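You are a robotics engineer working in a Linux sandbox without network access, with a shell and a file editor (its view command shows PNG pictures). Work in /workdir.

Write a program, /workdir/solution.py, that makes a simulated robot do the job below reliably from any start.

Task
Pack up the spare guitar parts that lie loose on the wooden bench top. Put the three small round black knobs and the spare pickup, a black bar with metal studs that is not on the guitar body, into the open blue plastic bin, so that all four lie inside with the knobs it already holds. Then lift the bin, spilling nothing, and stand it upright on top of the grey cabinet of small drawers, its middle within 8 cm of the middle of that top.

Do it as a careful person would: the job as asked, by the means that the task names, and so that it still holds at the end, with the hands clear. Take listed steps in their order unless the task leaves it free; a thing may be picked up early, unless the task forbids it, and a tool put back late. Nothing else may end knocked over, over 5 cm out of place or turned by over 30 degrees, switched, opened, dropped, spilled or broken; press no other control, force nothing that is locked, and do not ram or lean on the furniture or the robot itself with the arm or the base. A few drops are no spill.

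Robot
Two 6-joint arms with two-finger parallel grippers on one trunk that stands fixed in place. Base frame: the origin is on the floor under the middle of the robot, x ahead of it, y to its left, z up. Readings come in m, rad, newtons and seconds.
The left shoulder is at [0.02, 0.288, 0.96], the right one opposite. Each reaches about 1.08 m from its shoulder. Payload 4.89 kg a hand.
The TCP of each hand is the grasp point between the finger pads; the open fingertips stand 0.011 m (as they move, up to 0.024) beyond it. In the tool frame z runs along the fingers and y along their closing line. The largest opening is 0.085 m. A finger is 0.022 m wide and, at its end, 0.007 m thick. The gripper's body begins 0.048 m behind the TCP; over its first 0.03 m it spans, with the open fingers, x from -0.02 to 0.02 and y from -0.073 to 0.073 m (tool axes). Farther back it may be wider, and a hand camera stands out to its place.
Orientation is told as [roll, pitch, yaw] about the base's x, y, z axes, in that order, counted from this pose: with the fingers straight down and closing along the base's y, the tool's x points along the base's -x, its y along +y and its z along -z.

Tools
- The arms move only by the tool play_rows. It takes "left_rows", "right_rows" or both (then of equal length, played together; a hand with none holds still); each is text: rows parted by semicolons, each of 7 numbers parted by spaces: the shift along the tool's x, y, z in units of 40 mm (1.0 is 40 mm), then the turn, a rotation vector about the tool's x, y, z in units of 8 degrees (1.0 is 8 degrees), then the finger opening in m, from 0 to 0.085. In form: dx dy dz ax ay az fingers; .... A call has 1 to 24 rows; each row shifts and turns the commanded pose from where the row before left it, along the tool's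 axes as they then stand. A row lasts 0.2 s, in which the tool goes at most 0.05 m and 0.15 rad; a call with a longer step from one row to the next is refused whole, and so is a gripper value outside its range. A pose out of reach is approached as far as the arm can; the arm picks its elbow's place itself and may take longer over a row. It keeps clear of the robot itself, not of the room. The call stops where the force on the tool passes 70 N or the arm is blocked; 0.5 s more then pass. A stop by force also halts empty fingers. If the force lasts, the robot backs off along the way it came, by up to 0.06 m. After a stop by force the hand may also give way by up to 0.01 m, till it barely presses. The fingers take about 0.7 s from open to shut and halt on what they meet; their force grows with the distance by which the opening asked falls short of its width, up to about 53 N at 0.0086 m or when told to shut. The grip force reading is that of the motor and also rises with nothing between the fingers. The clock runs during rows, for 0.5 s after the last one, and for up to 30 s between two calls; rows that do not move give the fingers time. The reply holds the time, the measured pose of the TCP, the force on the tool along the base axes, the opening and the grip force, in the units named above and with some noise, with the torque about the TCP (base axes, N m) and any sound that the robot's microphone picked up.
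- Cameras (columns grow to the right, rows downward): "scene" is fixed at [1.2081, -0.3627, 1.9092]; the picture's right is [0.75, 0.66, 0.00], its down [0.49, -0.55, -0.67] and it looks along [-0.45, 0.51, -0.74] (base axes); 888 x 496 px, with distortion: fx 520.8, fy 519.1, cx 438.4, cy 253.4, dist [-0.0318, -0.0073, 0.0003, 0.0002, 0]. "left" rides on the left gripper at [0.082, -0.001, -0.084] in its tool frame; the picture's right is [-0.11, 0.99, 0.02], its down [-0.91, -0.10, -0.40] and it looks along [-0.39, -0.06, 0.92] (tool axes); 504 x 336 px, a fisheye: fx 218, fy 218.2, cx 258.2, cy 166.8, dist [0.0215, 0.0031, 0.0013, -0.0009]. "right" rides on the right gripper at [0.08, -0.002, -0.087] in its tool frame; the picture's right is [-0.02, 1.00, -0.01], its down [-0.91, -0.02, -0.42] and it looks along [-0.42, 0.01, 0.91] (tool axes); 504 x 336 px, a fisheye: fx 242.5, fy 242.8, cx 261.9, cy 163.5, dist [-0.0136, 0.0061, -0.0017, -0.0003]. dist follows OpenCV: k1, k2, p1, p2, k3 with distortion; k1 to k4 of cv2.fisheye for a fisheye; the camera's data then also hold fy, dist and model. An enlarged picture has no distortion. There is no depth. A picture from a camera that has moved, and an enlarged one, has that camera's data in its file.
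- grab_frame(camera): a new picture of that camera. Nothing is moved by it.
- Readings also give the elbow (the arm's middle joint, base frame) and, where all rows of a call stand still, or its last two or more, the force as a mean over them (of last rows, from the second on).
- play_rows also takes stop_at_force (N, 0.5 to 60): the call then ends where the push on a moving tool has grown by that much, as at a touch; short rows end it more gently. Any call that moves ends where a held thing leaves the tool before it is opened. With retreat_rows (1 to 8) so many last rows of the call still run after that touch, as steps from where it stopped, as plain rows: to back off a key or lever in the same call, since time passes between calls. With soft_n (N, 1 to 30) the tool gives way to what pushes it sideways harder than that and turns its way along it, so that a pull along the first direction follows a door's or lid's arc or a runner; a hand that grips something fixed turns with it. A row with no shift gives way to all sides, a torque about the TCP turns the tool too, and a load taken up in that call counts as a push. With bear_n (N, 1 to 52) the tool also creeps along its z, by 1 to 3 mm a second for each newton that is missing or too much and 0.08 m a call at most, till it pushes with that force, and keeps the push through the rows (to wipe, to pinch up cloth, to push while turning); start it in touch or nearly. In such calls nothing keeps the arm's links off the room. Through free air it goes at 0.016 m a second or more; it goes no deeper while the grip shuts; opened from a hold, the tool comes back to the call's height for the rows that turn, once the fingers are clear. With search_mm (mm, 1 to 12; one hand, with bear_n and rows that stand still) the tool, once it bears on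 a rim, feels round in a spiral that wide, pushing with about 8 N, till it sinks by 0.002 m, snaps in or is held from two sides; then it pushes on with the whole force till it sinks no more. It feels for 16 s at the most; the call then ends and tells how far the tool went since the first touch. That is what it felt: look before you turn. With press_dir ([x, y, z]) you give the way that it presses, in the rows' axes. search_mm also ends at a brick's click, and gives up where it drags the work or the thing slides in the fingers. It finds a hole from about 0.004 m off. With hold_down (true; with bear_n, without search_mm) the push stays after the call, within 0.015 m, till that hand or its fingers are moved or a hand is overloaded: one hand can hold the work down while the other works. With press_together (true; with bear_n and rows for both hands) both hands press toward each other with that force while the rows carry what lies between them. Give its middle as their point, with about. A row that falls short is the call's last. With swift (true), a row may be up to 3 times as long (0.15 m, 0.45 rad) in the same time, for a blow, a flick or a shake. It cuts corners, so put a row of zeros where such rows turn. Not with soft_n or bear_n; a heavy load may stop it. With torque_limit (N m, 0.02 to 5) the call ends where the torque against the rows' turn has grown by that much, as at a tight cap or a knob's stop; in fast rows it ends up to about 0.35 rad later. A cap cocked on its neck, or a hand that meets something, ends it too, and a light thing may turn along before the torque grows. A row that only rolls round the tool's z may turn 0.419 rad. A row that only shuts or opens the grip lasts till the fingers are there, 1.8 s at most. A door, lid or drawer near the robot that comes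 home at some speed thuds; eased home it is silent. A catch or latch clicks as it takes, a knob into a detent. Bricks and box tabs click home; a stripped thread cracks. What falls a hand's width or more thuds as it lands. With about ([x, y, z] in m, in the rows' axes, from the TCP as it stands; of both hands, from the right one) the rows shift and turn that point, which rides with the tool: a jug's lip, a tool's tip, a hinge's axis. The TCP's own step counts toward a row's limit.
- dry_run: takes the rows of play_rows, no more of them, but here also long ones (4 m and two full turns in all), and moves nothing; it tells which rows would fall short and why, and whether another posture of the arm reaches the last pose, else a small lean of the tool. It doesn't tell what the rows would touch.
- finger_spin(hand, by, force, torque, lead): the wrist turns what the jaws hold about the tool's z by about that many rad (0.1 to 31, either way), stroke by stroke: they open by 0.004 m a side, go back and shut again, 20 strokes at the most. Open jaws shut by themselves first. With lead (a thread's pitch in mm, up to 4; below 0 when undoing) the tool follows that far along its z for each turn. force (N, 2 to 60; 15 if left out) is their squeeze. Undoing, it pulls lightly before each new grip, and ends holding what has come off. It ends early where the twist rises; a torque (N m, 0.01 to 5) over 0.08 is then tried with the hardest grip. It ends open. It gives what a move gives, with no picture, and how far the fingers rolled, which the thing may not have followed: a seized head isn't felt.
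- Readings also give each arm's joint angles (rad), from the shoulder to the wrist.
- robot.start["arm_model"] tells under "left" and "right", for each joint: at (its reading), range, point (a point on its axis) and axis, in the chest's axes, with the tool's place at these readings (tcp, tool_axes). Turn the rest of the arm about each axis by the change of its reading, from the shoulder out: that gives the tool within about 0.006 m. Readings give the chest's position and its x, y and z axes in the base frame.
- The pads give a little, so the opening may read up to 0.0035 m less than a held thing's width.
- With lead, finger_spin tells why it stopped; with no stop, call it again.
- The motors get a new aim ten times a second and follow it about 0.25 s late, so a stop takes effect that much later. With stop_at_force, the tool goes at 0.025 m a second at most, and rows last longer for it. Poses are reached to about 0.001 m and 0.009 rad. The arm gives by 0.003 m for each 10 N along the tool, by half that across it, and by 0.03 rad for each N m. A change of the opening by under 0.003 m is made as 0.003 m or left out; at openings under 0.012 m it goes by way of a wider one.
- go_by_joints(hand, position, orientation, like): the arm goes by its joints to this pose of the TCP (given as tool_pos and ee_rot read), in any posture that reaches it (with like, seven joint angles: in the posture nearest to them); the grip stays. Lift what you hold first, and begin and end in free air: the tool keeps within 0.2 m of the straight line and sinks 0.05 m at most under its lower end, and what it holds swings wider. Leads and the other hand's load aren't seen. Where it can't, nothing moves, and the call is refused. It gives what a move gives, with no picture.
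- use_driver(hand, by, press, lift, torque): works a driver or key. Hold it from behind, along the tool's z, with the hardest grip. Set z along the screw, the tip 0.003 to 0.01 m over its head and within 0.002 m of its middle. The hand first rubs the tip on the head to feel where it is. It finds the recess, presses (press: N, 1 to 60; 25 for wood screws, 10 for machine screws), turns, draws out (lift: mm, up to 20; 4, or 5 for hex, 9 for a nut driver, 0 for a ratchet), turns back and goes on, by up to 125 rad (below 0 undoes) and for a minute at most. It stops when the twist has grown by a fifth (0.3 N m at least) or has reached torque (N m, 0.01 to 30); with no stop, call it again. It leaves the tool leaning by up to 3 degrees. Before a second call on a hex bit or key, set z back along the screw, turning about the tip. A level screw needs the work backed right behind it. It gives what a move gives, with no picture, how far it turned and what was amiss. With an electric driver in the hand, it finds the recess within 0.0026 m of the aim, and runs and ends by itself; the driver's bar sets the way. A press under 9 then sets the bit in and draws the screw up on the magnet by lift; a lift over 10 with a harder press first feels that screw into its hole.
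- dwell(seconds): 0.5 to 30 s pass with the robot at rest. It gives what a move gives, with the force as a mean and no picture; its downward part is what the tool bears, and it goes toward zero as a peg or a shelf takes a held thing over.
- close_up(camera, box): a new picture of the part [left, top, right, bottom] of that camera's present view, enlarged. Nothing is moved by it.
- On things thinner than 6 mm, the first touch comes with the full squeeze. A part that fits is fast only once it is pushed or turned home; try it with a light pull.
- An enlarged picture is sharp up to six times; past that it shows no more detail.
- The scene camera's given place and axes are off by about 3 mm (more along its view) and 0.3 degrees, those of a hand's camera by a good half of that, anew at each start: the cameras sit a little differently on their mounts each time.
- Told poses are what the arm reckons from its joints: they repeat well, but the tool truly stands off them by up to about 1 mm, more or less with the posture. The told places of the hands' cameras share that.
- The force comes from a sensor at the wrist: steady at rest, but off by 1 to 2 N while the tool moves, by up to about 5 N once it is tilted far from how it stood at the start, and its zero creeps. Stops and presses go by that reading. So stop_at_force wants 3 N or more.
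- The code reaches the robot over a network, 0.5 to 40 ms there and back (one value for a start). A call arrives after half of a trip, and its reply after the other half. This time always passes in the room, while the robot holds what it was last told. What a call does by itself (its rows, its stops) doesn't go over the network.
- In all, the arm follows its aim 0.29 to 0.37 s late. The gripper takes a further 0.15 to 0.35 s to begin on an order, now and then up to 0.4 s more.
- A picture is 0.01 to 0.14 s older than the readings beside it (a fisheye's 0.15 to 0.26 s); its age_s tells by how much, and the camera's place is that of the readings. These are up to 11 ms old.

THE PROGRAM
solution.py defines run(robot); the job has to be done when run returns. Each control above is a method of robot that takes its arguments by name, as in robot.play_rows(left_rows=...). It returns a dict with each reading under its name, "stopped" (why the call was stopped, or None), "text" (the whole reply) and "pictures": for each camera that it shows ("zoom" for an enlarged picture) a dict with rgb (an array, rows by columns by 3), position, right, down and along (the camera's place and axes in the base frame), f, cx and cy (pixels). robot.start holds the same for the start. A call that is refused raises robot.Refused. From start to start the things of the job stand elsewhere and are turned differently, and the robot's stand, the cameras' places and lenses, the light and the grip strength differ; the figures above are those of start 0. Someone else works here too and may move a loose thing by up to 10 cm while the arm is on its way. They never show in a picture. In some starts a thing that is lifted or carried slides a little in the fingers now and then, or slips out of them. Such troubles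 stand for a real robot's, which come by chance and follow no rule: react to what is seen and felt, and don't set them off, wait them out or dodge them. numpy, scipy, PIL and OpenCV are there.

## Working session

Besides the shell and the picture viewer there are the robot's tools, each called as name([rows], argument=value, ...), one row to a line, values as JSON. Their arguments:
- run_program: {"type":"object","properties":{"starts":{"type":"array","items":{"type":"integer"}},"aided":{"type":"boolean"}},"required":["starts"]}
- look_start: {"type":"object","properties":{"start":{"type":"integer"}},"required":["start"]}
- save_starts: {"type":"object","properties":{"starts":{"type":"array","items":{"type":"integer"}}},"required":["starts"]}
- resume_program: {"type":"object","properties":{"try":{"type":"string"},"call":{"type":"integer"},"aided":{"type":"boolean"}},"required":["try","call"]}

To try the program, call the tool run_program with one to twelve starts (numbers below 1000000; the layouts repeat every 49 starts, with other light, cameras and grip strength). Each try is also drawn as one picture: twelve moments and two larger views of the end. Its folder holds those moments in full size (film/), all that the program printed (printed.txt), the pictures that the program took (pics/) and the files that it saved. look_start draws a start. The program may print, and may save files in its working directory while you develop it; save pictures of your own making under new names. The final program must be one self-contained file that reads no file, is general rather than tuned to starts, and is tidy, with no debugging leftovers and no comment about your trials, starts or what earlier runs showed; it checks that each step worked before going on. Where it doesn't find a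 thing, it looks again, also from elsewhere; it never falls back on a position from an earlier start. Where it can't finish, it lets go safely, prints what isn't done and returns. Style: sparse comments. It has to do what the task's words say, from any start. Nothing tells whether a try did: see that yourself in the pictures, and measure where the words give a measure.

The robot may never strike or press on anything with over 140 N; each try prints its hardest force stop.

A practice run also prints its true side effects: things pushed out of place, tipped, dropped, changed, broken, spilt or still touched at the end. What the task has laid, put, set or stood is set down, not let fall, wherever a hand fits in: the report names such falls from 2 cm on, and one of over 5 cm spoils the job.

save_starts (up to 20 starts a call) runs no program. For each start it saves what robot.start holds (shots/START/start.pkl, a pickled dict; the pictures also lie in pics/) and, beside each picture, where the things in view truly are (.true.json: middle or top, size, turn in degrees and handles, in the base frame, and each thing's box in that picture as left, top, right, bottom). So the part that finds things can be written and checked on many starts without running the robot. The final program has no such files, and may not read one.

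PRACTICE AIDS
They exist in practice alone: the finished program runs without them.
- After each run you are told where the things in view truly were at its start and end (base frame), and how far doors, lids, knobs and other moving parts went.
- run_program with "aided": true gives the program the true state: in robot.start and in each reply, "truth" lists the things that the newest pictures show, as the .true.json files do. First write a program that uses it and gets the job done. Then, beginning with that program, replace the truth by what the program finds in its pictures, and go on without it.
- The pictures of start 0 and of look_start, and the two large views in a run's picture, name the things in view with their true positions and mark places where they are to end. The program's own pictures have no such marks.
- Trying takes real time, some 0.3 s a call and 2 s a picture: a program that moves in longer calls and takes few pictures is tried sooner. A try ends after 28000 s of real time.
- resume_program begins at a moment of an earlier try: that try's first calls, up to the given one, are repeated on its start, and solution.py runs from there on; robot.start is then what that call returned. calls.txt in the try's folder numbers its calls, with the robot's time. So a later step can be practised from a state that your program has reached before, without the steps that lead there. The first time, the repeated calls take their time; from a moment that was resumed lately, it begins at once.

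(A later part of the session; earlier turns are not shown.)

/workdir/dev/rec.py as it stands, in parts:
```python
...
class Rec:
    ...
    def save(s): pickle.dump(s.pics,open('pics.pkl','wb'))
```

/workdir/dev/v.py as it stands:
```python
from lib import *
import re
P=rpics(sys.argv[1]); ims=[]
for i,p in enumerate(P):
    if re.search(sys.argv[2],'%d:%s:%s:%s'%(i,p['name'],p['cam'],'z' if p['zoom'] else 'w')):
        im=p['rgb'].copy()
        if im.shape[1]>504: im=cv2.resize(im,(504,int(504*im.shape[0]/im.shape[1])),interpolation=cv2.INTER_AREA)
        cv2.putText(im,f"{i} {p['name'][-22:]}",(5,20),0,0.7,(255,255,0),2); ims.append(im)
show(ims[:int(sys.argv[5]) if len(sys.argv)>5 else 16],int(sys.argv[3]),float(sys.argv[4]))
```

run_program(starts=[33,34,35,36,37,38,0,2,7,55], aided=true)

```text
start 33: the program ran to its end; ended at 360 s after 179 calls; force stops 0; side effects: none; picture: runs/027_start33/film.png
truly, at the start (base frame, m): control knob middle [0.399, 0.312, 0.917], turned 94.0 degrees; knob bin middle [0.626, -0.058, 0.976], turned -83.0 degrees; control knob middle [0.319, 0.13, 0.917], turned 106.0 degrees; control knob middle [0.559, 0.081, 0.917], turned -98.0 degrees; spare pickup middle [0.406, 0.016, 0.918], turned -35.0 degrees; parts cabinet top top [1.026, 0.685, 1.23], turned -43.0 degrees
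truly, at the end (base frame, m): control knob middle [1.044, 0.764, 1.242], turned -11.0 degrees; knob bin middle [0.98, 0.694, 1.296], turned -58.0 degrees; control knob middle [1.076, 0.713, 1.242], turned -130.0 degrees; control knob middle [1.053, 0.737, 1.242], turned -26.0 degrees; spare pickup middle [1.031, 0.714, 1.243], turned 133.0 degrees; parts cabinet top top [1.026, 0.685, 1.23], turned -43.0 degrees; skirted knob middle [0.934, 0.712, 1.241], turned 83.0 degrees; barrel knob middle [0.958, 0.679, 1.241], turned 130.0 degrees; dome knob middle [0.969, 0.642, 1.244], turned 176.0 degrees; barrel knob middle [0.97, 0.732, 1.241], turned -136.0 degrees; dome knob middle [0.997, 0.707, 1.244], turned -89.0 degrees; sanding block middle [1.137, 0.6, 1.568], turned -44.0 degrees; skirted knob middle [1.017, 0.67, 1.241], turned -42.0 degrees; potentiometer middle [0.875, 0.763, 1.171], turned -43.0 degrees
truly, parts that move: E tuning key turns from 0 (shut) to 360 (open) degrees: -0 at the start, -0 to -0 on the way, -0 at the end; G tuning key turns from 0 (shut) to 360 (open) degrees: -0 at the start, -0 to -0 on the way, -0 at the end; D tuning key turns from 0 (shut) to 360 (open) degrees: -0 at the start, -0 to -0 on the way, -0 at the end; A tuning key turns from 0 (shut) to 360 (open) degrees: -0 at the start, -0 to -0 on the way, -0 at the end; winder crank turns from 0 (shut) to 360 (open) degrees: 0 at the start, 0 to 0 on the way, 0 at the end; winder bobbin turns from 0 (shut) to 360 (open) degrees: 0 at the start, 0 to 0 on the way, 0 at the end; top left parts cabinet drawer slides from 0 (shut) to 133 (open) mm: 0 at the start, 0 to 0 on the way, 0 at the end
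The bin is packed and stands on the cabinet.

start 34: the program ran to its end; ended at 330 s after 179 calls; force stops 0; side effects: none; picture: runs/027_start34/film.png
truly, at the start (base frame, m): control knob middle [0.336, 0.519, 0.914], turned -48.0 degrees; knob bin middle [0.687, 0.383, 0.973], turned -177.0 degrees; control knob middle [0.486, 0.261, 0.914], turned 98.0 degrees; control knob middle [0.514, 0.345, 0.914], turned 146.0 degrees; spare pickup middle [0.53, 0.464, 0.915], turned -139.0 degrees; parts cabinet top top [0.588, 1.185, 1.228], turned -2.0 degrees
truly, at the end (base frame, m): control knob middle [0.672, 1.176, 1.241], turned 80.0 degrees; knob bin middle [0.585, 1.186, 1.296], turned -67.0 degrees; control knob middle [0.654, 1.248, 1.241], turned -68.0 degrees; control knob middle [0.663, 1.221, 1.241], turned 157.0 degrees; spare pickup middle [0.623, 1.181, 1.242], turned -74.0 degrees; parts cabinet top top [0.588, 1.185, 1.228], turned -2.0 degrees; dome knob middle [0.566, 1.137, 1.243], turned 168.0 degrees; skirted knob middle [0.591, 1.137, 1.24], turned -43.0 degrees; barrel knob middle [0.561, 1.175, 1.24], turned 121.0 degrees; sanding block middle [0.728, 1.196, 1.566], turned -3.0 degrees; potentiometer middle [0.423, 1.143, 1.169], turned -2.0 degrees; skirted knob middle [0.541, 1.212, 1.24], turned 74.0 degrees
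truly, parts that move: E tuning key turns from 0 (shut) to 360 (open) degrees: -0 at the start, -0 to -0 on the way, -0 at the end; A tuning key turns from 0 (shut) to 360 (open) degrees: -0 at the start, -0 to -0 on the way, -0 at the end; D tuning key turns from 0 (shut) to 360 (open) degrees: -0 at the start, -0 to -0 on the way, -0 at the end; G tuning key turns from 0 (shut) to 360 (open) degrees: -0 at the start, -0 to -0 on the way, -0 at the end; winder crank turns from 0 (shut) to 360 (open) degrees: 0 at the start, 0 to 0 on the way, 0 at the end; winder bobbin turns from 0 (shut) to 360 (open) degrees: 0 at the start, 0 to 0 on the way, 0 at the end; top left parts cabinet drawer slides from 0 (shut) to 134 (open) mm: 0 at the start, 0 to 0 on the way, 0 at the end; top second parts cabinet drawer slides from 0 (shut) to 134 (open) mm: 0 at the start, 0 to 0 on the way, 0 at the end
The bin is packed and stands on the cabinet.

start 35: the program ran to its end; ended at 634 s after 335 calls; force stops 0; side effects: dome knob tipped; skirted knob tipped; barrel knob tipped; skirted knob tipped; dome knob tipped; dome knob tipped; picture: runs/027_start35/film.png
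truly, at the start (base frame, m): control knob middle [0.27, 0.222, 0.901], turned 121.0 degrees; knob bin middle [0.767, -0.217, 0.958], turned 85.0 degrees; control knob middle [0.515, 0.158, 0.901], turned -56.0 degrees; control knob middle [0.536, -0.033, 0.901], turned -166.0 degrees; spare pickup middle [0.331, 0.028, 0.902], turned 138.0 degrees; parts cabinet top top [0.966, 0.662, 1.206], turned -42.0 degrees
truly, at the end (base frame, m): control knob middle [0.876, 0.667, 1.219], turned -47.0 degrees; knob bin middle [0.964, 0.662, 1.272], turned 78.0 degrees; control knob middle [0.935, 0.727, 1.221], turned -148.0 degrees; spare pickup middle [0.913, 0.67, 1.22], turned 56.0 degrees; parts cabinet top top [0.966, 0.662, 1.206], turned -42.0 degrees; sanding block middle [1.077, 0.581, 1.535], turned -43.0 degrees; dome knob middle [0.909, 0.738, 1.22], turned -102.0 degrees; potentiometer middle [0.817, 0.736, 1.15], turned -42.0 degrees
truly, parts that move: E tuning key turns from 0 (shut) to 360 (open) degrees: -0 at the start, -0 to -0 on the way, -0 at the end; A tuning key turns from 0 (shut) to 360 (open) degrees: -0 at the start, -0 to -0 on the way, -0 at the end; D tuning key turns from 0 (shut) to 360 (open) degrees: -0 at the start, -0 to -0 on the way, -0 at the end; G tuning key turns from 0 (shut) to 360 (open) degrees: -0 at the start, -0 to -0 on the way, -0 at the end; winder crank turns from 0 (shut) to 360 (open) degrees: 0 at the start, 0 to 0 on the way, 0 at the end; winder bobbin turns from 0 (shut) to 360 (open) degrees: 0 at the start, 0 to 0 on the way, 0 at the end; top left parts cabinet drawer slides from 0 (shut) to 131 (open) mm: 0 at the start, 0 to 0 on the way, 0 at the end; top second parts cabinet drawer slides from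 0 (shut) to 131 (open) mm: 0 at the start, 0 to 0 on the way, 0 at the end
Setback: what the right hand held has slipped out.
Setback: the pickup has not arrived in the bin.
Setback: what the left hand held has slipped out.
Setback: what the left hand held has slipped out.
The bin is packed and stands on the cabinet.

start 36: the program ran to its end; ended at 339 s after 181 calls; force stops 0; side effects: none; picture: runs/027_start36/film.png
truly, at the start (base frame, m): control knob middle [0.676, 0.269, 0.917], turned 36.0 degrees; knob bin middle [0.605, -0.085, 0.976], turned -128.0 degrees; control knob middle [0.321, 0.233, 0.917], turned -161.0 degrees; control knob middle [0.405, -0.065, 0.917], turned -159.0 degrees; spare pickup middle [0.363, 0.083, 0.918], turned -114.0 degrees; parts cabinet top top [1.046, 0.618, 1.231], turned -49.0 degrees
truly, at the end (base frame, m): control knob middle [1.09, 0.644, 1.244], turned -112.0 degrees; knob bin middle [0.996, 0.629, 1.299], turned -99.0 degrees; control knob middle [1.085, 0.61, 1.244], turned -9.0 degrees; spare pickup middle [1.052, 0.639, 1.245], turned -100.0 degrees; parts cabinet top top [1.046, 0.618, 1.231], turned -49.0 degrees; dome knob middle [0.954, 0.597, 1.246], turned 136.0 degrees; barrel knob middle [0.969, 0.632, 1.243], turned 90.0 degrees; skirted knob middle [0.973, 0.673, 1.243], turned 42.0 degrees; dome knob middle [1.017, 0.628, 1.246], turned -130.0 degrees; sanding block middle [1.149, 0.522, 1.57], turned -50.0 degrees; barrel knob middle [1.013, 0.665, 1.243], turned -176.0 degrees; potentiometer middle [0.902, 0.711, 1.173], turned -49.0 degrees
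truly, parts that move: E tuning key turns from 0 (shut) to 360 (open) degrees: -0 at the start, -0 to -0 on the way, -0 at the end; A tuning key turns from 0 (shut) to 360 (open) degrees: -0 at the start, -0 to -0 on the way, -0 at the end; D tuning key turns from 0 (shut) to 360 (open) degrees: -0 at the start, -0 to -0 on the way, -0 at the end; G tuning key turns from 0 (shut) to 360 (open) degrees: -0 at the start, -0 to -0 on the way, -0 at the end; winder crank turns from 0 (shut) to 360 (open) degrees: 0 at the start, 0 to 0 on the way, 0 at the end; winder bobbin turns from 0 (shut) to 360 (open) degrees: 0 at the start, 0 to 0 on the way, 0 at the end; top left parts cabinet drawer slides from 0 (shut) to 134 (open) mm: 0 at the start, 0 to 0 on the way, 0 at the end; top second parts cabinet drawer slides from 0 (shut) to 134 (open) mm: 0 at the start, 0 to 0 on the way, 0 at the end
The bin is packed and stands on the cabinet.

start 37: the program ran to its end; ended at 523 s after 238 calls; force stops 0; side effects: none; picture: runs/027_start37/film.png
truly, at the start (base frame, m): control knob middle [0.473, 0.129, 0.804], turned -107.0 degrees; knob bin middle [0.732, -0.264, 0.856], turned 113.0 degrees; control knob middle [0.43, -0.03, 0.804], turned -44.0 degrees; control knob middle [0.505, 0.01, 0.804], turned -35.0 degrees; spare pickup middle [0.575, 0.028, 0.805], turned -69.0 degrees; parts cabinet top top [0.945, 0.57, 1.08], turned -44.0 degrees
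truly, at the end (base frame, m): knob bin middle [0.946, 0.57, 1.139], turned 156.0 degrees; sanding block middle [1.042, 0.493, 1.379], turned -45.0 degrees; potentiometer middle [0.813, 0.641, 1.028], turned -44.0 degrees
truly, parts that move: E tuning key turns from 0 (shut) to 360 (open) degrees: -0 at the start, -0 to -0 on the way, -0 at the end; A tuning key turns from 0 (shut) to 360 (open) degrees: -0 at the start, -0 to -0 on the way, -0 at the end; D tuning key turns from 0 (shut) to 360 (open) degrees: -0 at the start, -0 to -0 on the way, -0 at the end; G tuning key turns from 0 (shut) to 360 (open) degrees: -0 at the start, -0 to -0 on the way, -0 at the end; winder crank turns from 0 (shut) to 360 (open) degrees: 0 at the start, 0 to 0 on the way, 0 at the end; winder bobbin turns from 0 (shut) to 360 (open) degrees: 0 at the start, 0 to 0 on the way, 0 at the end; top left parts cabinet drawer slides from 0 (shut) to 118 (open) mm: 0 at the start, 0 to 0 on the way, 0 at the end; top second parts cabinet drawer slides from 0 (shut) to 118 (open) mm: 0 at the start, 0 to 0 on the way, 0 at the end
Setback: the bin did not arrive over its place.
Setback: the bin did not arrive over its place.
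Setback: the left arm did not reach its aim.
The bin is packed and stands on the cabinet.

start 38: the program ran to its end; ended at 460 s after 253 calls; force stops 0; side effects: none; picture: runs/027_start38/film.png
truly, at the start (base frame, m): control knob middle [0.506, 0.218, 0.797], turned 136.0 degrees; knob bin middle [0.677, -0.089, 0.848], turned -19.0 degrees; control knob middle [0.369, 0.363, 0.797], turned -117.0 degrees; control knob middle [0.392, 0.073, 0.797], turned 53.0 degrees; spare pickup middle [0.456, 0.054, 0.798], turned 42.0 degrees; parts cabinet top top [0.888, 0.701, 1.068], turned -40.0 degrees
truly, at the end (base frame, m): knob bin middle [0.886, 0.706, 1.126], turned 80.0 degrees; sanding block middle [0.988, 0.632, 1.36], turned -42.0 degrees; potentiometer middle [0.755, 0.762, 1.017], turned -40.0 degrees; top left parts cabinet drawer middle [0.783, 0.785, 1.02], slid to 0.0 (shut 0.0, open 0.116)
truly, parts that move: E tuning key turns from 0 (shut) to 360 (open) degrees: -0 at the start, -0 to -0 on the way, -0 at the end; A tuning key turns from 0 (shut) to 360 (open) degrees: -0 at the start, -0 to -0 on the way, -0 at the end; D tuning key turns from 0 (shut) to 360 (open) degrees: -0 at the start, -0 to -0 on the way, -0 at the end; G tuning key turns from 0 (shut) to 360 (open) degrees: -0 at the start, -0 to -0 on the way, -0 at the end; winder crank turns from 0 (shut) to 360 (open) degrees: 0 at the start, 0 to 0 on the way, 0 at the end; winder bobbin turns from 0 (shut) to 360 (open) degrees: 0 at the start, 0 to 0 on the way, 0 at the end; top left parts cabinet drawer slides from 0 (shut) to 116 (open) mm: 0 at the start, 0 to 0 on the way, 0 at the end; top second parts cabinet drawer slides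 from 0 (shut) to 116 (open) mm: 0 at the start, 0 to 0 on the way, 0 at the end
Setback: what the right hand held has slipped out.
Setback: the knob has not arrived in the bin.
The bin is packed and stands on the cabinet.

start 0: the program ran to its end; ended at 379 s after 186 calls; force stops 0; side effects: none; picture: runs/027_start0/film.png
truly, at the start (base frame, m): control knob middle [0.504, 0.131, 0.838], turned -131.0 degrees; knob bin middle [0.687, -0.197, 0.892], turned 146.0 degrees; control knob middle [0.281, 0.133, 0.838], turned 166.0 degrees; control knob middle [0.506, -0.1, 0.838], turned 62.0 degrees; spare pickup middle [0.46, 0.029, 0.839], turned 74.0 degrees; parts cabinet top top [1.024, 0.577, 1.123], turned -46.0 degrees
truly, at the end (base frame, m): control knob middle [1.101, 0.574, 1.135], turned 92.0 degrees; knob bin middle [1.023, 0.578, 1.184], turned -110.0 degrees; spare pickup middle [1.067, 0.544, 1.136], turned 68.0 degrees; sanding block middle [1.122, 0.495, 1.43], turned -47.0 degrees; barrel knob middle [1.0, 0.585, 1.133], turned 77.0 degrees; potentiometer middle [0.89, 0.654, 1.07], turned -46.0 degrees; skirted knob middle [1.011, 0.621, 1.134], turned 30.0 degrees
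truly, parts that move: E tuning key turns from 0 (shut) to 360 (open) degrees: -0 at the start, -0 to -0 on the way, -0 at the end; A tuning key turns from 0 (shut) to 360 (open) degrees: -0 at the start, -0 to -0 on the way, -0 at the end; D tuning key turns from 0 (shut) to 360 (open) degrees: -0 at the start, -0 to -0 on the way, -0 at the end; G tuning key turns from 0 (shut) to 360 (open) degrees: -0 at the start, -0 to -0 on the way, -0 at the end; winder crank turns from 0 (shut) to 360 (open) degrees: 0 at the start, 0 to 0 on the way, 0 at the end; winder bobbin turns from 0 (shut) to 360 (open) degrees: 0 at the start, 0 to 0 on the way, 0 at the end; top left parts cabinet drawer slides from 0 (shut) to 122 (open) mm: 0 at the start, 0 to 0 on the way, 0 at the end; top third parts cabinet drawer slides from 0 (shut) to 122 (open) mm: 0 at the start, 0 to 0 on the way, 0 at the end
The bin is packed and stands on the cabinet.

start 2: the program ran to its end; ended at 835 s after 367 calls; force stops 0; side effects: none; picture: runs/027_start2/film.png
truly, at the start (base frame, m): control knob middle [0.457, 0.412, 0.891], turned -162.0 degrees; knob bin middle [0.845, -0.208, 0.948], turned 42.0 degrees; control knob middle [0.406, 0.161, 0.891], turned 75.0 degrees; control knob middle [0.443, 0.121, 0.891], turned 104.0 degrees; spare pickup middle [0.538, 0.158, 0.892], turned 7.0 degrees; parts cabinet top top [1.016, 0.654, 1.195], turned -44.0 degrees
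truly, at the end (base frame, m): knob bin middle [0.998, 0.672, 1.26], turned 77.0 degrees; spare pickup middle [0.932, 0.71, 1.208], turned -42.0 degrees; parts cabinet top top [1.016, 0.654, 1.195], turned -44.0 degrees; barrel knob middle [0.979, 0.638, 1.206], turned -1.0 degrees; dome knob middle [0.979, 0.672, 1.209], turned 46.0 degrees; sanding block middle [1.124, 0.57, 1.522], turned -45.0 degrees; skirted knob middle [0.988, 0.714, 1.206], turned 93.0 degrees; skirted knob middle [1.018, 0.628, 1.206], turned -142.0 degrees; potentiometer middle [0.871, 0.732, 1.138], turned -44.0 degrees; barrel knob middle [1.023, 0.667, 1.206], turned -95.0 degrees
truly, parts that move: E tuning key turns from 0 (shut) to 360 (open) degrees: -0 at the start, -0 to -0 on the way, -0 at the end; A tuning key turns from 0 (shut) to 360 (open) degrees: -0 at the start, -0 to -0 on the way, -0 at the end; D tuning key turns from 0 (shut) to 360 (open) degrees: -0 at the start, -0 to -0 on the way, -0 at the end; G tuning key turns from 0 (shut) to 360 (open) degrees: -0 at the start, -0 to -0 on the way, -0 at the end; winder crank turns from 0 (shut) to 360 (open) degrees: 0 at the start, 0 to 0 on the way, 0 at the end; winder bobbin turns from 0 (shut) to 360 (open) degrees: 0 at the start, 0 to 0 on the way, 0 at the end; top left parts cabinet drawer slides from 0 (shut) to 130 (open) mm: 0 at the start, 0 to 0 on the way, 0 at the end; top second parts cabinet drawer slides from 0 (shut) to 130 (open) mm: 0 at the start, 0 to 0 on the way, 0 at the end
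Setback: the knob was not gripped.
Setback: the pickup could not be lowered into the bin.
Setback: the pickup has not arrived in the bin.
The bin is packed and stands on the cabinet.

start 7: the program ran to its end; ended at 435 s after 196 calls; force stops 0; side effects: none; picture: runs/027_start7/film.png
truly, at the start (base frame, m): control knob middle [0.327, 0.054, 0.895], turned -140.0 degrees; knob bin middle [0.605, -0.175, 0.952], turned -64.0 degrees; control knob middle [0.256, 0.194, 0.895], turned 117.0 degrees; control knob middle [0.407, -0.066, 0.895], turned 169.0 degrees; spare pickup middle [0.546, 0.055, 0.896], turned 40.0 degrees; parts cabinet top top [0.989, 0.622, 1.201], turned -47.0 degrees
truly, at the end (base frame, m): knob bin middle [0.959, 0.644, 1.267], turned 78.0 degrees; control knob middle [0.87, 0.692, 1.214], turned 94.0 degrees; spare pickup middle [0.898, 0.668, 1.215], turned -71.0 degrees; sanding block middle [1.093, 0.532, 1.531], turned -48.0 degrees; skirted knob middle [0.949, 0.686, 1.213], turned 94.0 degrees; potentiometer middle [0.846, 0.707, 1.143], turned -47.0 degrees; top left parts cabinet drawer middle [0.88, 0.729, 1.146], slid to 0.0 (shut 0.0, open 0.131)
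truly, parts that move: E tuning key turns from 0 (shut) to 360 (open) degrees: -0 at the start, -0 to -0 on the way, -0 at the end; A tuning key turns from 0 (shut) to 360 (open) degrees: -0 at the start, -0 to -0 on the way, -0 at the end; D tuning key turns from 0 (shut) to 360 (open) degrees: -0 at the start, -0 to -0 on the way, -0 at the end; G tuning key turns from 0 (shut) to 360 (open) degrees: -0 at the start, -0 to -0 on the way, -0 at the end; winder crank turns from 0 (shut) to 360 (open) degrees: 0 at the start, 0 to 0 on the way, 0 at the end; winder bobbin turns from 0 (shut) to 360 (open) degrees: 0 at the start, 0 to 0 on the way, 0 at the end; top left parts cabinet drawer slides from 0 (shut) to 131 (open) mm: 0 at the start, 0 to 0 on the way, 0 at the end; top second parts cabinet drawer slides from 0 (shut) to 131 (open) mm: 0 at the start, 0 to 0 on the way, 0 at the end
Setback: the fingers met something on the way down to the bin's rim.
The bin is packed and stands on the cabinet.

start 55: the program ran to its end; ended at 457 s after 212 calls; force stops 0; side effects: none; picture: runs/027_start55/film.png
truly, at the start (base frame, m): control knob middle [0.445, 0.083, 0.922], turned 98.0 degrees; knob bin middle [0.702, -0.097, 0.981], turned -35.0 degrees; control knob middle [0.37, 0.107, 0.922], turned 101.0 degrees; control knob middle [0.444, 0.196, 0.922], turned -116.0 degrees; spare pickup middle [0.501, -0.068, 0.923], turned -2.0 degrees; parts cabinet top top [1.013, 0.713, 1.236], turned -45.0 degrees
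truly, at the end (base frame, m): knob bin middle [0.992, 0.691, 1.303], turned 150.0 degrees; winder crank middle [0.739, 0.532, 1.075], turned to 0.0 degrees (shut 0.0, open 360.0); dome knob middle [0.977, 0.742, 1.25], turned 25.0 degrees; sanding block middle [1.123, 0.625, 1.574], turned -46.0 degrees; tone capacitor middle [0.937, 0.721, 1.164], turned -45.0 degrees; potentiometer middle [0.864, 0.796, 1.178], turned -45.0 degrees
truly, parts that move: E tuning key turns from 0 (shut) to 360 (open) degrees: -0 at the start, -0 to -0 on the way, -0 at the end; A tuning key turns from 0 (shut) to 360 (open) degrees: -0 at the start, -0 to -0 on the way, -0 at the end; D tuning key turns from 0 (shut) to 360 (open) degrees: -0 at the start, -0 to -0 on the way, -0 at the end; G tuning key turns from 0 (shut) to 360 (open) degrees: -0 at the start, -0 to -0 on the way, -0 at the end; winder crank turns from 0 (shut) to 360 (open) degrees: 0 at the start, 0 to 0 on the way, 0 at the end; winder bobbin turns from 0 (shut) to 360 (open) degrees: 0 at the start, 0 to 0 on the way, 0 at the end; top second parts cabinet drawer slides from 0 (shut) to 134 (open) mm: 0 at the start, 0 to 0 on the way, 0 at the end
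The bin is packed and stands on the cabinet.
```

```bash
cd /workdir; sed -n '/plan_shelving/,$p' runs/027_start35/log.txt | grep -v "upward\|w 0.045\|w 0.085\|w 0.044\|inf right" | cut -c1-185 | head -50; echo; sed -n '/plan_shelving/,$p' runs/027_start37/log.txt | grep -v "upward\|w 0.045\|w 0.085\|w 0.044\|inf right" | cut -c1-215 | sed 's/meanxy.*//' | head -70
```

```text
  522 p98 /shelve_bin/plan_shelving  -> (0.70598 left [ 0.5206 -0.0714  1.0094][-5. 55.  0.] [0.9297 0.5905 1.3208][-12.  55.   0.]) cpu 2.1
  534 p98 /shelve_bin/carry_bin/grip_bin/feel_down (left [ 0.5206 -0.0714  1.0094][-5. 55.  0.]) -> 0.00021738 
   W 537.3 tilt 0 tcp-c [-0.021 -0.076  0.052] F [-0.6, -1.0, 0.8] T [0.47, -0.09, 0.02] w 0.0031 meanxy [ 0.001 -0.003] [0, 0, 0, 0, 0, 0, 0, 0, 0, 0, 0, 0]
  537 p98 /shelve_bin/carry_bin/grip_bin/grip (left 0) -> 0.0031 
   W 538.3 tilt 0 tcp-c [-0.021 -0.076  0.052] F [-0.3, -1.2, 0.8] T [0.49, -0.07, 0.03] w 0.0031 meanxy [ 0.001 -0.003] [0, 0, 0, 0, 0, 0, 0, 0, 0, 0, 0, 0]
        bin !! not seen
  538 p100 /shelve_bin/carry_bin/grip_bin (. left [ 0.5206 -0.0714  1.0094][-5. 55.  0.]) -> 0.6 
   W 540.1 tilt 2 tcp-c [-0.021 -0.075  0.056] F [-0.2, -0.5, -6.1] T [-0.4, 0.13, 0.03] w 0.0031 meanxy [ 0.001 -0.006] [2, 2, 2, 2, 2, 2, 2, 2, 2, 2, 2, 2]
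   W 541.2 tilt 2 tcp-c [-0.021 -0.075  0.056] F [-0.6, -0.4, -6.3] T [-0.43, 0.09, 0.02] w 0.0031 meanxy [ 0.001 -0.006] [2, 2, 2, 2, 2, 2, 2, 2, 2, 2, 2, 2]
   [543] play_rows stopped in row 5 (left hand): the held thing left the tool; the commanded pose is now the measured o {}
   W 542.8 tilt 0 tcp-c [-0.024 -0.061  0.195] F [-0.5, -0.7, -0.4] T [0.04, -0.05, 0.04] w 0.0 meanxy [-0.003  0.016] [173, 0, 0, 180, 90, 180, 131, 0, 0, 0, 0, 0]
  543 p100 /shelve_bin/carry_bin !! what the left hand held has slipped out
  543 p100 /shelve_bin !! what the left hand held has slipped out
  544 p100 /let_go/grip (left 0.045) -> 0.0447 
  545 p100 /let_go (.) -> None 
        bin B([ 0.5481 -0.0111  0.8925] y-4.1 s0.992) d 0.0155 overlap 0.89 share 0.99 [-0.9  0.9  0.5] yaw -0.2 s 0.003
  549 p102 /measure_bin (.) -> 0.003245 
  549 p102 /shelve_bin/plan_shelving  -> (0.70598 left [ 0.5228 -0.0859  1.0094][-4. 55.  0.] [0.9297 0.5905 1.3208][-12.  55.   0.]) cpu 2.1
  561 p102 /shelve_bin/carry_bin/grip_bin/feel_down (left [ 0.5228 -0.0859  1.0094][-4. 55.  0.]) -> 0.00016738 
   W 563.9 tilt 0 tcp-c [-0.02  -0.077  0.052] F [-0.7, -0.6, 1.1] T [0.53, -0.12, -0.02] w 0.0031 meanxy [-0.003  0.016] [173, 0, 0, 180, 131, 180, 90, 0, 0, 0, 0, 0]
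  564 p102 /shelve_bin/carry_bin/grip_bin/grip (left 0) -> 0.0031 
   W 564.9 tilt 0 tcp-c [-0.02  -0.077  0.052] F [-0.8, -0.6, 1.5] T [0.57, 0.01, 0.0] w 0.0031 meanxy [-0.003  0.016] [173, 0, 0, 180, 131, 180, 90, 0, 0, 0, 0, 0]
        bin B([ 0.532  -0.0199  0.8925] y-8.6 s0.992) d 0.0294 overlap 0.66 share 0.37 [-17.   -8.9   0.5] yaw -4.3 s 0.003
  565 p104 /shelve_bin/carry_bin/grip_bin (. left [ 0.5228 -0.0859  1.0094][-4. 55.  0.]) -> 0.7 
   W 566.9 tilt 2 tcp-c [-0.021 -0.074  0.055] F [-1.2, -0.2, -6.2] T [-0.48, 0.05, 0.01] w 0.0031 meanxy [-0.006  0.016] [171, 2, 2, 178, 178, 2, 91, 88, 2, 2, 2, 2]
   W 568.1 tilt 2 tcp-c [-0.02  -0.074  0.055] F [-0.8, -0.6, -6.4] T [-0.47, 0.04, 0.04] w 0.0031 meanxy [-0.009  0.02 ] [171, 2, 2, 178, 178, 2, 88, 2, 2, 2, 90, 2]
   [570] play_rows stopped in row 6 (left hand): the held thing left the tool; the commanded pose is now the measured o {'heard': 'thud'}
   W 569.6 tilt 0 tcp-c [-0.031 -0.06   0.2  ] F [-0.6, -0.8, -0.1] T [0.07, -0.04, 0.06] w 0.0 meanxy [0.005 0.014] [0, 105, 105, 179, 90, 180, 180, 0, 113, 113, 180, 90]
  570 p104 /shelve_bin/carry_bin !! what the left hand held has slipped out
  570 p104 /shelve_bin !! what the left hand held has slipped out
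  571 p104 /let_go/grip (left 0.045) -> 0.0447 
  572 p104 /let_go (.) -> None 
        bin B([ 0.5536 -0.0256  0.8925] y-0.7 s0.992) d 0.0240 overlap 0.90 share 0.98 [-0.4  0.4  0.5] yaw -0.2 s 0.003
  576 p106 /measure_bin (.) -> 0.003318 
  576 p106 /shelve_bin/plan_shelving  -> (0.70687 left [ 0.5327 -0.1017  1.0094][-1. 55.  0.] [0.9297 0.5905 1.3208][-12.  55.   0.]) cpu 2.1
  588 p106 /shelve_bin/carry_bin/grip_bin/feel_down (left [ 0.5327 -0.1017  1.0094][-1. 55.  0.]) -> 0.00014238 
   W 590.9 tilt 0 tcp-c [-0.02  -0.077  0.052] F [-0.6, -0.8, 1.4] T [0.52, -0.02, -0.07] w 0.0031 meanxy [0.005 0.014] [0, 105, 105, 180, 180, 180, 0, 90, 113, 112, 180, 90]
  591 p106 /shelve_bin/carry_bin/grip_bin/grip (left 0) -> 0.0031 
   W 591.9 tilt 0 tcp-c [-0.02  -0.077  0.052] F [-0.9, -0.9, 0.9] T [0.49, 0.11, 0.03] w 0.0031 meanxy [0.005 0.014] [0, 105, 105, 180, 180, 180, 0, 90, 113, 112, 180, 90]
        bin !! not seen
  592 p108 /shelve_bin/carry_bin/grip_bin (. left [ 0.5327 -0.1017  1.0094][-1. 55.  0.]) -> 0.4 
   W 593.6 tilt 2 tcp-c [-0.02  -0.075  0.055] F [-0.6, -0.7, -6.6] T [-0.49, 0.04, 0.04] w 0.0031 meanxy [0.005 0.015] [2, 104, 107, 178, 178, 178, 2, 115, 115, 90, 178, 90]
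   W 594.8 tilt 2 tcp-c [-0.021 -0.075  0.054] F [-0.6, -0.7, -6.2] T [-0.48, 0.08, 0.05] w 0.0031 meanxy [0.003 0.019] [2, 104, 107, 178, 178, 178, 2, 112, 114, 90, 178, 90]
   W 600.2 tilt 2 tcp-c [-0.021 -0.076  0.055] F [-0.9, -1.0, -6.3] T [-0.43, 0.07, 0.12] w 0.0031 meanxy [0.003 0.018] [2, 104, 107, 178, 178, 178, 2, 112, 114, 90, 178, 90]
   W 603.1 tilt 2 tcp-c [-0.02  -0.075  0.062] F [-1.2, -1.3, -5.6] T [-0.4, 0.14, 0.12] w 0.0031 meanxy [0.002 0.019] [2, 104, 107, 178, 178, 178, 2, 112, 114, 90, 178, 90]
   W 614.8 tilt 2 tcp-c [-0.021 -0.074  0.066] F [-0.7, -1.0, -6.0] T [-0.39, 0.18, 0.1] w 0.0031 meanxy [0.004 0.019] [2, 104, 107, 178, 178, 178, 2, 111, 114, 90, 178, 90]
   [617] play_rows stopped in row 7 (left hand): the force on the tool changed by as much as was asked; the commanded p {}
   W 616.8 tilt 1 tcp-c [-0.02  -0.076  0.064] F [-1.0, -1.0, -3.5] T [-0.09, 0.07, 0.13] w 0.0031 meanxy [-0.006  0.016] [1, 104, 106, 179, 179, 179, 1, 112, 113, 90, 179]
  617 p108 /shelve_bin/carry_bin/feel_down (left [0.9297 0.5905 1.2958][-12.  55.   0.]) -> 0.040865 
   W 622.2 tilt 0 tcp-c [-0.02  -0.077  0.063] F [0.3, -0.5, 2.1] T [-0.27, -0.9, 0.12] w 0.0031 meanxy [-0.006  0.016] [0, 105, 105, 180, 180, 180, 0, 112, 112, 90, 180]

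  266 p54 /shelve_bin/plan_shelving  -> (0.52104 left [ 0.7079 -0.2     0.8992][23. 35.  0.] [0.8851 0.6037 1.18  ][61. 35.  0.]) cpu 2.3
  287 p54 /shelve_bin/carry_bin/grip_bin/feel_down (left [ 0.7079 -0.2     0.8992][23. 35.  0.]) -> -8.8748e-05 
   W 290.0 tilt 0 tcp-c [0.002 0.07  0.043] F [1.5, 1.4, -0.1] T [-0.32, 0.11, -0.01] w 0.0029 
  290 p54 /shelve_bin/carry_bin/grip_bin/grip (left 0) -> 0.0029 
   W 291.0 tilt 0 tcp-c [0.002 0.07  0.043] F [1.8, 1.5, -0.1] T [-0.35, 0.16, -0.01] w 0.0029 
        bin B([ 0.7315 -0.26    0.7973] y21.6 s0.893) d 0.0084 overlap 0.70 share 0.88 [-0.5  5.   0.3] yaw -1.1 s 0.000
  291 p56 /shelve_bin/carry_bin/grip_bin (. left [ 0.7079 -0.2     0.8992][23. 35.  0.]) -> 0.2 
   W 293.1 tilt 2 tcp-c [0.003 0.069 0.046] F [2.4, 0.7, -6.7] T [0.31, 0.34, -0.03] w 0.0029 
   W 294.2 tilt 2 tcp-c [0.003 0.068 0.046] F [2.1, 0.7, -6.4] T [0.29, 0.32, -0.05] w 0.0029 
   W 299.7 tilt 2 tcp-c [0.003 0.068 0.046] F [1.9, 0.8, -6.8] T [0.31, 0.36, -0.01] w 0.0029 
   W 302.6 tilt 2 tcp-c [0.001 0.069 0.045] F [2.0, -0.1, -7.0] T [0.38, 0.49, 0.11] w 0.0029 
   [314] play_rows stopped in row 22 (left hand): the force on the tool changed by as much as was asked; the commanded  {}
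   W 314.5 tilt 2 tcp-c [0.002 0.069 0.046] F [2.1, -0.1, -8.3] T [0.41, 0.56, 0.14] w 0.0029 
  314 p56 /shelve_bin/carry_bin !! the bin did not arrive over its place
  314 p56 /shelve_bin !! the bin did not arrive over its place
  332 p56 /let_go/feel_down (left [ 0.708  -0.2002  0.8992][23. 35.  0.]) -> 0.00076125 
  337 p56 /let_go/settle (left) -> None 
  339 p56 /let_go/grip (left 0.045) -> 0.0449 
  341 p56 /let_go (.) -> None 
        bin B([ 0.7307 -0.2654  0.7973] y23.4 s0.893) d 0.0050 overlap 0.89 share 0.98 [-2.3  1.6  0.3] yaw -0.1 s 0.000
  356 p58 /measure_bin (.) -> 0 
  356 p58 /shelve_bin/plan_shelving  -> (0.61594 left [ 0.6851 -0.2102  0.8952][23. 30.  0.] [0.8792 0.5981 1.176 ][51. 30.  0.]) cpu 2.2
  379 p58 /shelve_bin/carry_bin/grip_bin/feel_down (left [ 0.6851 -0.2102  0.8952][23. 30.  0.]) -> -0.00028875 
   W 381.9 tilt 0 tcp-c [-0.02   0.07   0.038] F [0.6, 0.5, 0.8] T [-0.36, 0.07, -0.08] w 0.0029 
  382 p58 /shelve_bin/carry_bin/grip_bin/grip (left 0) -> 0.0029 
   W 382.9 tilt 0 tcp-c [-0.02   0.07   0.038] F [0.8, 0.7, 0.5] T [-0.44, 0.13, -0.11] w 0.0029 
        bin B([ 0.7327 -0.262   0.7973] y23.8 s0.893) d 0.0049 overlap 0.87 share 0.78 [0.7 4.  0.3] yaw 0.3 s 0.000
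  383 p60 /shelve_bin/carry_bin/grip_bin (. left [ 0.6851 -0.2102  0.8952][23. 30.  0.]) -> 0.3 
   W 385.1 tilt 3 tcp-c [-0.02   0.069  0.041] F [1.5, 0.3, -6.3] T [0.27, 0.38, -0.03] w 0.0029 
   W 386.1 tilt 2 tcp-c [-0.02   0.068  0.042] F [1.4, 0.2, -6.3] T [0.29, 0.39, -0.05] w 0.0029 
   W 391.6 tilt 2 tcp-c [-0.02   0.069  0.041] F [1.1, -0.2, -6.2] T [0.32, 0.41, 0.01] w 0.0029 
   W 394.5 tilt 2 tcp-c [-0.021  0.068  0.041] F [1.3, 0.0, -6.9] T [0.28, 0.43, 0.02] w 0.0029 
   [406] play_rows stopped in row 22 (left hand): the force on the tool changed by as much as was asked; the commanded  {}
   W 405.8 tilt 2 tcp-c [-0.021  0.069  0.041] F [1.5, -0.2, -7.2] T [0.26, 0.54, 0.06] w 0.0029 
  406 p60 /shelve_bin/carry_bin !! the bin did not arrive over its place
  406 p60 /shelve_bin !! the bin did not arrive over its place
   [424] play_rows stopped in row 17 (left hand): the force on the tool changed by as much as was asked; the commanded  {}
  424 p60 /let_go/feel_down (left [ 0.6857 -0.2102  0.8952][23. 30.  0.]) -> 0.001845 
  429 p60 /let_go/settle (left) -> None 
  432 p60 /let_go/grip (left 0.045) -> 0.0449 
  433 p60 /let_go (.) -> None 
  441 p60 /measure_bin !! the left arm did not reach its aim
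  442 p60 /let_go (.) -> None 
        bin B([ 0.7318 -0.2648  0.7973] y23.8 s0.893) d 0.0020 overlap 0.89 share 0.99 [-2.2  1.2  0.3] yaw 0.3 s 0.000
  450 p62 /measure_bin (.) -> 0 
  450 p62 /shelve_bin/plan_shelving  -> (0.65135 left [ 0.6858 -0.2099  0.8952][24. 40.  0.] [0.8743 0.5801 1.176 ][66. 40.  0.]) cpu 2.2
  472 p62 /shelve_bin/carry_bin/grip_bin/feel_down (left [ 0.6858 -0.2099  0.8952][24. 40.  0.]) -> -0.00028875 
   W 475.1 tilt 0 tcp-c [-0.021  0.069  0.038] F [1.1, 1.1, 0.7] T [-0.31, 0.16, -0.06] w 0.0029 
  475 p62 /shelve_bin/carry_bin/grip_bin/grip (left 0) -> 0.0029 
   W 476.1 tilt 0 tcp-c [-0.021  0.069  0.038] F [1.1, 1.1, 0.7] T [-0.32, 0.16, -0.05] w 0.0029 
        bin B([ 0.7341 -0.2609  0.7973] y24.5 s0.893) d 0.0061 overlap 0.88 share 0.84 [1.1 4.1 0.3] yaw 1.0 s 0.000
  476 p64 /shelve_bin/carry_bin/grip_bin (. left [ 0.6858 -0.2099  0.8952][24. 40.  0.]) -> 0.8 
   W 477.9 tilt 2 tcp-c [-0.021  0.068  0.041] F [2.0, 0.5, -6.1] T [0.26, 0.44, -0.05] w 0.0029 
   W 479.0 tilt 2 tcp-c [-0.021  0.068  0.041] F [1.8, 0.7, -5.8] T [0.24, 0.46, -0.07] w 0.0029 
   W 484.5 tilt 2 tcp-c [-0.022  0.069  0.041] F [1.8, 0.4, -7.4] T [0.3, 0.4, 0.01] w 0.0029 
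   W 487.4 tilt 2 tcp-c [-0.021  0.069  0.041] F [2.8, -0.2, -7.4] T [0.31, 0.61, 0.16] w 0.0029 
   W 498.9 tilt 2 tcp-c [-0.022  0.069  0.041] F [1.9, 0.0, -8.0] T [0.26, 0.55, 0.12] w 0.0029 
   [503] play_rows stopped in row 16 (left hand): the force on the tool changed by as much as was asked; the commanded  {}
   W 502.6 tilt 0 tcp-c [-0.021  0.07   0.038] F [2.3, -0.2, -6.1] T [0.32, 0.17, 0.11] w 0.0029 
  503 p64 /shelve_bin/carry_bin/feel_down (left [0.8743 0.5801 1.151 ][66. 40.  0.]) -> 0.026786 
   W 508.1 tilt 0 tcp-c [-0.021  0.07   0.038] F [2.1, -1.0, 3.1] T [0.61, -0.03, 0.26] w 0.0029 
  508 p64 /shelve_bin/carry_bin/settle (left) -> None 
  512 p64 /shelve_bin/carry_bin/grip (left 0.045) -> 0.0449 
  516 p64 /shelve_bin/carry_bin  -> None 
  516 p64 /shelve_bin (.) -> None cpu 5.0
        bin B([0.9514 0.5739 1.0781] y65.5 s0.893) d 0.0081 overlap 0.89 share 0.52 [ 5.4  3.9 -1.9] yaw -0.1 s 0.000
  521 p67 /check_shelved (.) -> None 
  523 p67 /let_go (.) -> None 
```

```bash
cd /workdir/dev; python v.py 027_start37 '(find_cabinet.*left:z|check_shelved)' 3 1.0 6; ls ../runs/027_start37/film; grep -n "31[0-9]\.\|405\." ../runs/027_start37/calls.txt; grep fit_cab ../runs/027_start37/log.txt | tail -1
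```

```text
00_0s.png
01_21s.png
02_52s.png
03_79s.png
04_108s.png
05_151s.png
06_180s.png
07_243s.png
08_291s.png
09_375s.png
10_503s.png
11_523s.png
169:169 314.5 s play_rows
170:170 318.8 s play_rows
198:198 405.8 s play_rows
   52 p12 /find_cabinet/fit_cabinet  -> (B([0.9452 0.5703 0.7973] y-44.1 s0.900) 0.89573) 
```

View /workdir/view/t.png

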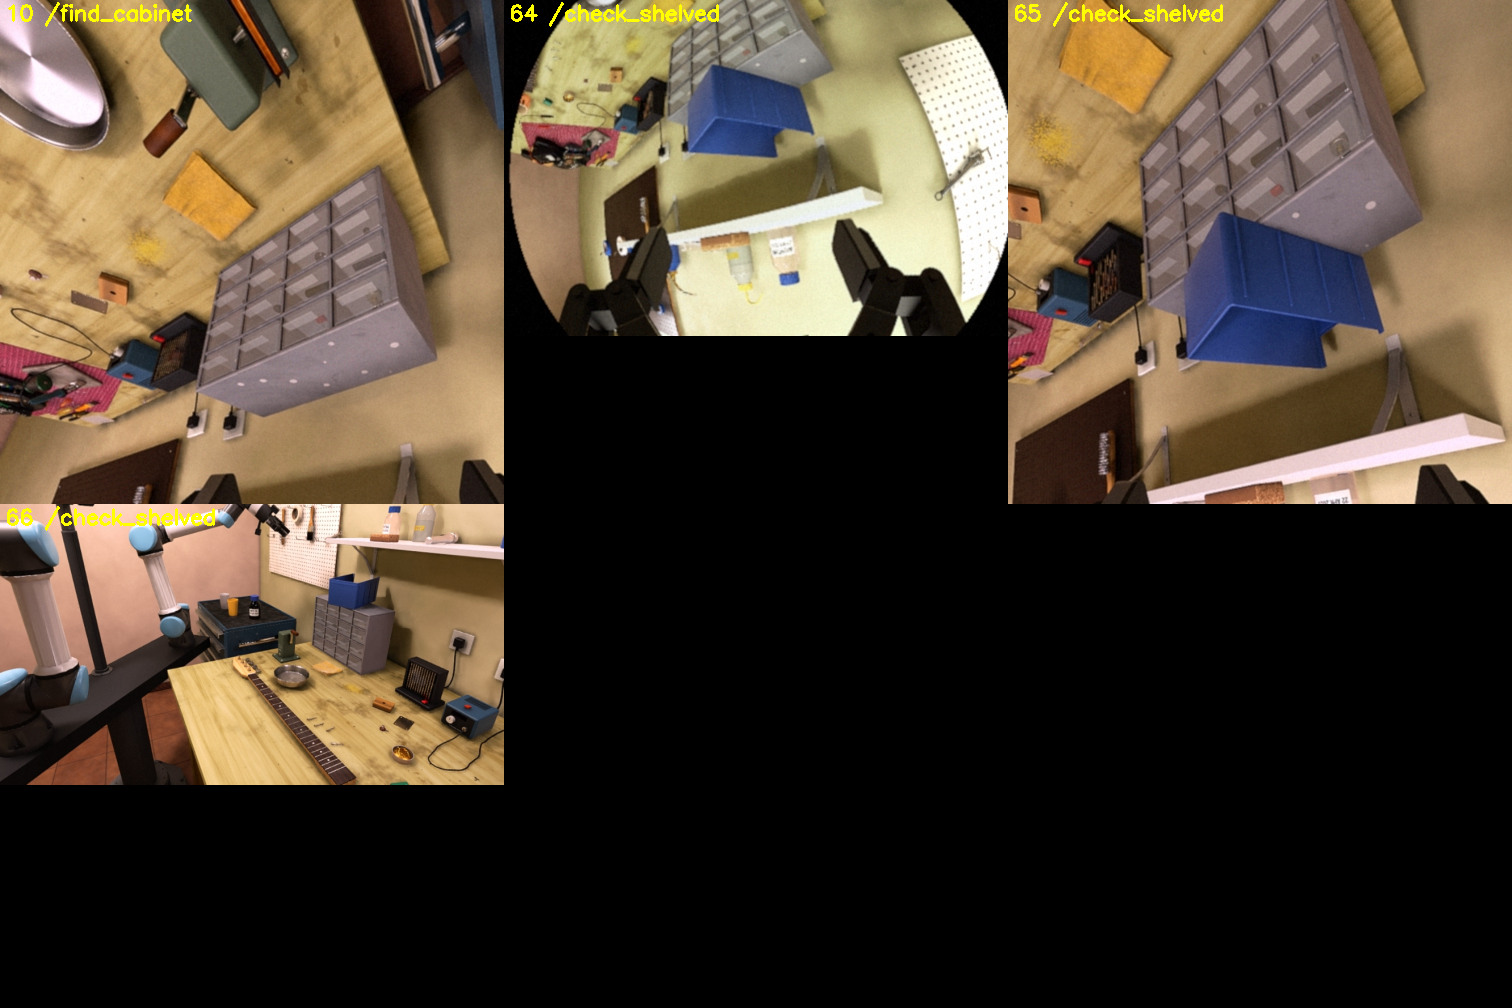

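```bash
cd /workdir && cat > solution.py <<'EOF'
def run(robot):
    r = robot.start
    print({k: v for k, v in r.items() if k.startswith(('left_tool','left_ee','left_force','left_torque','stop')) or 'stop' in k})
    robot.grab_frame(camera='left')
    r = robot.close_up(camera='scene', box=[440,0,760,240])
    for t in r['truth']:
        if t['name']=='knob bin': print(t)
EOF
cat > /workdir/dev/last2.py <<'EOF'
import glob,sys
from PIL import Image
fs=sorted(glob.glob(f'/workdir/runs/{sys.argv[1]}/pics/*.png'))[-2:]
ims=[Image.open(f) for f in fs]
W=sum(i.width for i in ims);H=max(i.height for i in ims)
o=Image.new('RGB',(W,H));x=0
for i in ims:o.paste(i,(x,0));x+=i.width
o.save('/workdir/view/t.png')
EOF
```

```text
(no output)
```

resume_program(try="027_start37", call=169, aided=true)

```text
start 37: the program ran to its end; ended at 314 s after 2 calls; force stops 0; side effects: knob bin is still touched; picture: runs/028_start37/film.png
truly, at the start (base frame, m): control knob middle [0.473, 0.129, 0.804], turned -107.0 degrees; knob bin middle [0.732, -0.264, 0.856], turned 113.0 degrees; control knob middle [0.43, -0.03, 0.804], turned -44.0 degrees; control knob middle [0.505, 0.01, 0.804], turned -35.0 degrees; spare pickup middle [0.575, 0.028, 0.805], turned -69.0 degrees; parts cabinet top top [0.945, 0.57, 1.08], turned -44.0 degrees
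truly, at the end (base frame, m): control knob middle [0.876, 0.514, 1.129], turned -141.0 degrees; knob bin middle [0.943, 0.565, 1.176], turned 151.0 degrees; spare pickup middle [0.911, 0.536, 1.129], turned 152.0 degrees; parts cabinet top top [0.945, 0.57, 1.08], turned -44.0 degrees; skirted knob middle [0.903, 0.568, 1.128], turned 167.0 degrees; dome knob middle [0.928, 0.61, 1.131], turned 26.0 degrees; dome knob middle [0.936, 0.551, 1.129], turned 120.0 degrees; barrel knob middle [0.955, 0.587, 1.127], turned -22.0 degrees; barrel knob middle [0.953, 0.648, 1.128], turned -115.0 degrees; skirted knob middle [0.975, 0.63, 1.128], turned -163.0 degrees; barrel knob middle [0.969, 0.541, 1.125], turned 73.0 degrees; skirted knob middle [0.986, 0.572, 1.126], turned -68.0 degrees; dome knob middle [1.007, 0.605, 1.128], turned 151.0 degrees; top second parts cabinet drawer middle [0.909, 0.598, 1.031], slid to 0.0 (shut 0.0, open 0.118); top left parts cabinet drawer middle [0.843, 0.662, 1.031], slid to 0.0 (shut 0.0, open 0.118); tone capacitor middle [0.878, 0.575, 1.018], turned -44.0 degrees
truly, parts that move: E tuning key turns from 0 (shut) to 360 (open) degrees: -0 at the start, -0 to -0 on the way, -0 at the end; A tuning key turns from 0 (shut) to 360 (open) degrees: -0 at the start, -0 to -0 on the way, -0 at the end; D tuning key turns from 0 (shut) to 360 (open) degrees: -0 at the start, -0 to -0 on the way, -0 at the end; G tuning key turns from 0 (shut) to 360 (open) degrees: -0 at the start, -0 to -0 on the way, -0 at the end; winder crank turns from 0 (shut) to 360 (open) degrees: 0 at the start, 0 to 0 on the way, 0 at the end; winder bobbin turns from 0 (shut) to 360 (open) degrees: 0 at the start, 0 to 0 on the way, 0 at the end; top left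 parts cabinet drawer slides from 0 (shut) to 118 (open) mm: 0 at the start, 0 to 0 on the way, 0 at the end; top second parts cabinet drawer slides from 0 (shut) to 118 (open) mm: 0 at the start, 0 to 0 on the way, 0 at the end
{'stopped': "stopped in row 22 (left hand): the force on the tool changed by as much as was asked; the commanded pose now lies on the row's line, as far along as the tool got", 'left_tool_pos': [0.8837, 0.5999, 1.2213], 'left_ee_rot': [0.003, -0.616, 1.059], 'left_force': [2.1, -0.1, -8.3], 'left_torque': [0.41, 0.56, 0.14], 'stopped in row 22 (left hand)': "the force on the tool changed by as much as was asked; the commanded pose now lies on the row's line, as far along as the tool got"}
{'name': 'knob bin', 'centre': [0.943, 0.565, 1.176], 'size': [0.142, 0.222, 0.118], 'yaw': 151.0, 'tilt': 2, 'foot_top_z': [1.113, 1.238], 'handles': [[0.995, 0.66, 1.178]]}
```

```bash
cd /workdir && python dev/last2.py 028_start37
```

```text
(no output)
```

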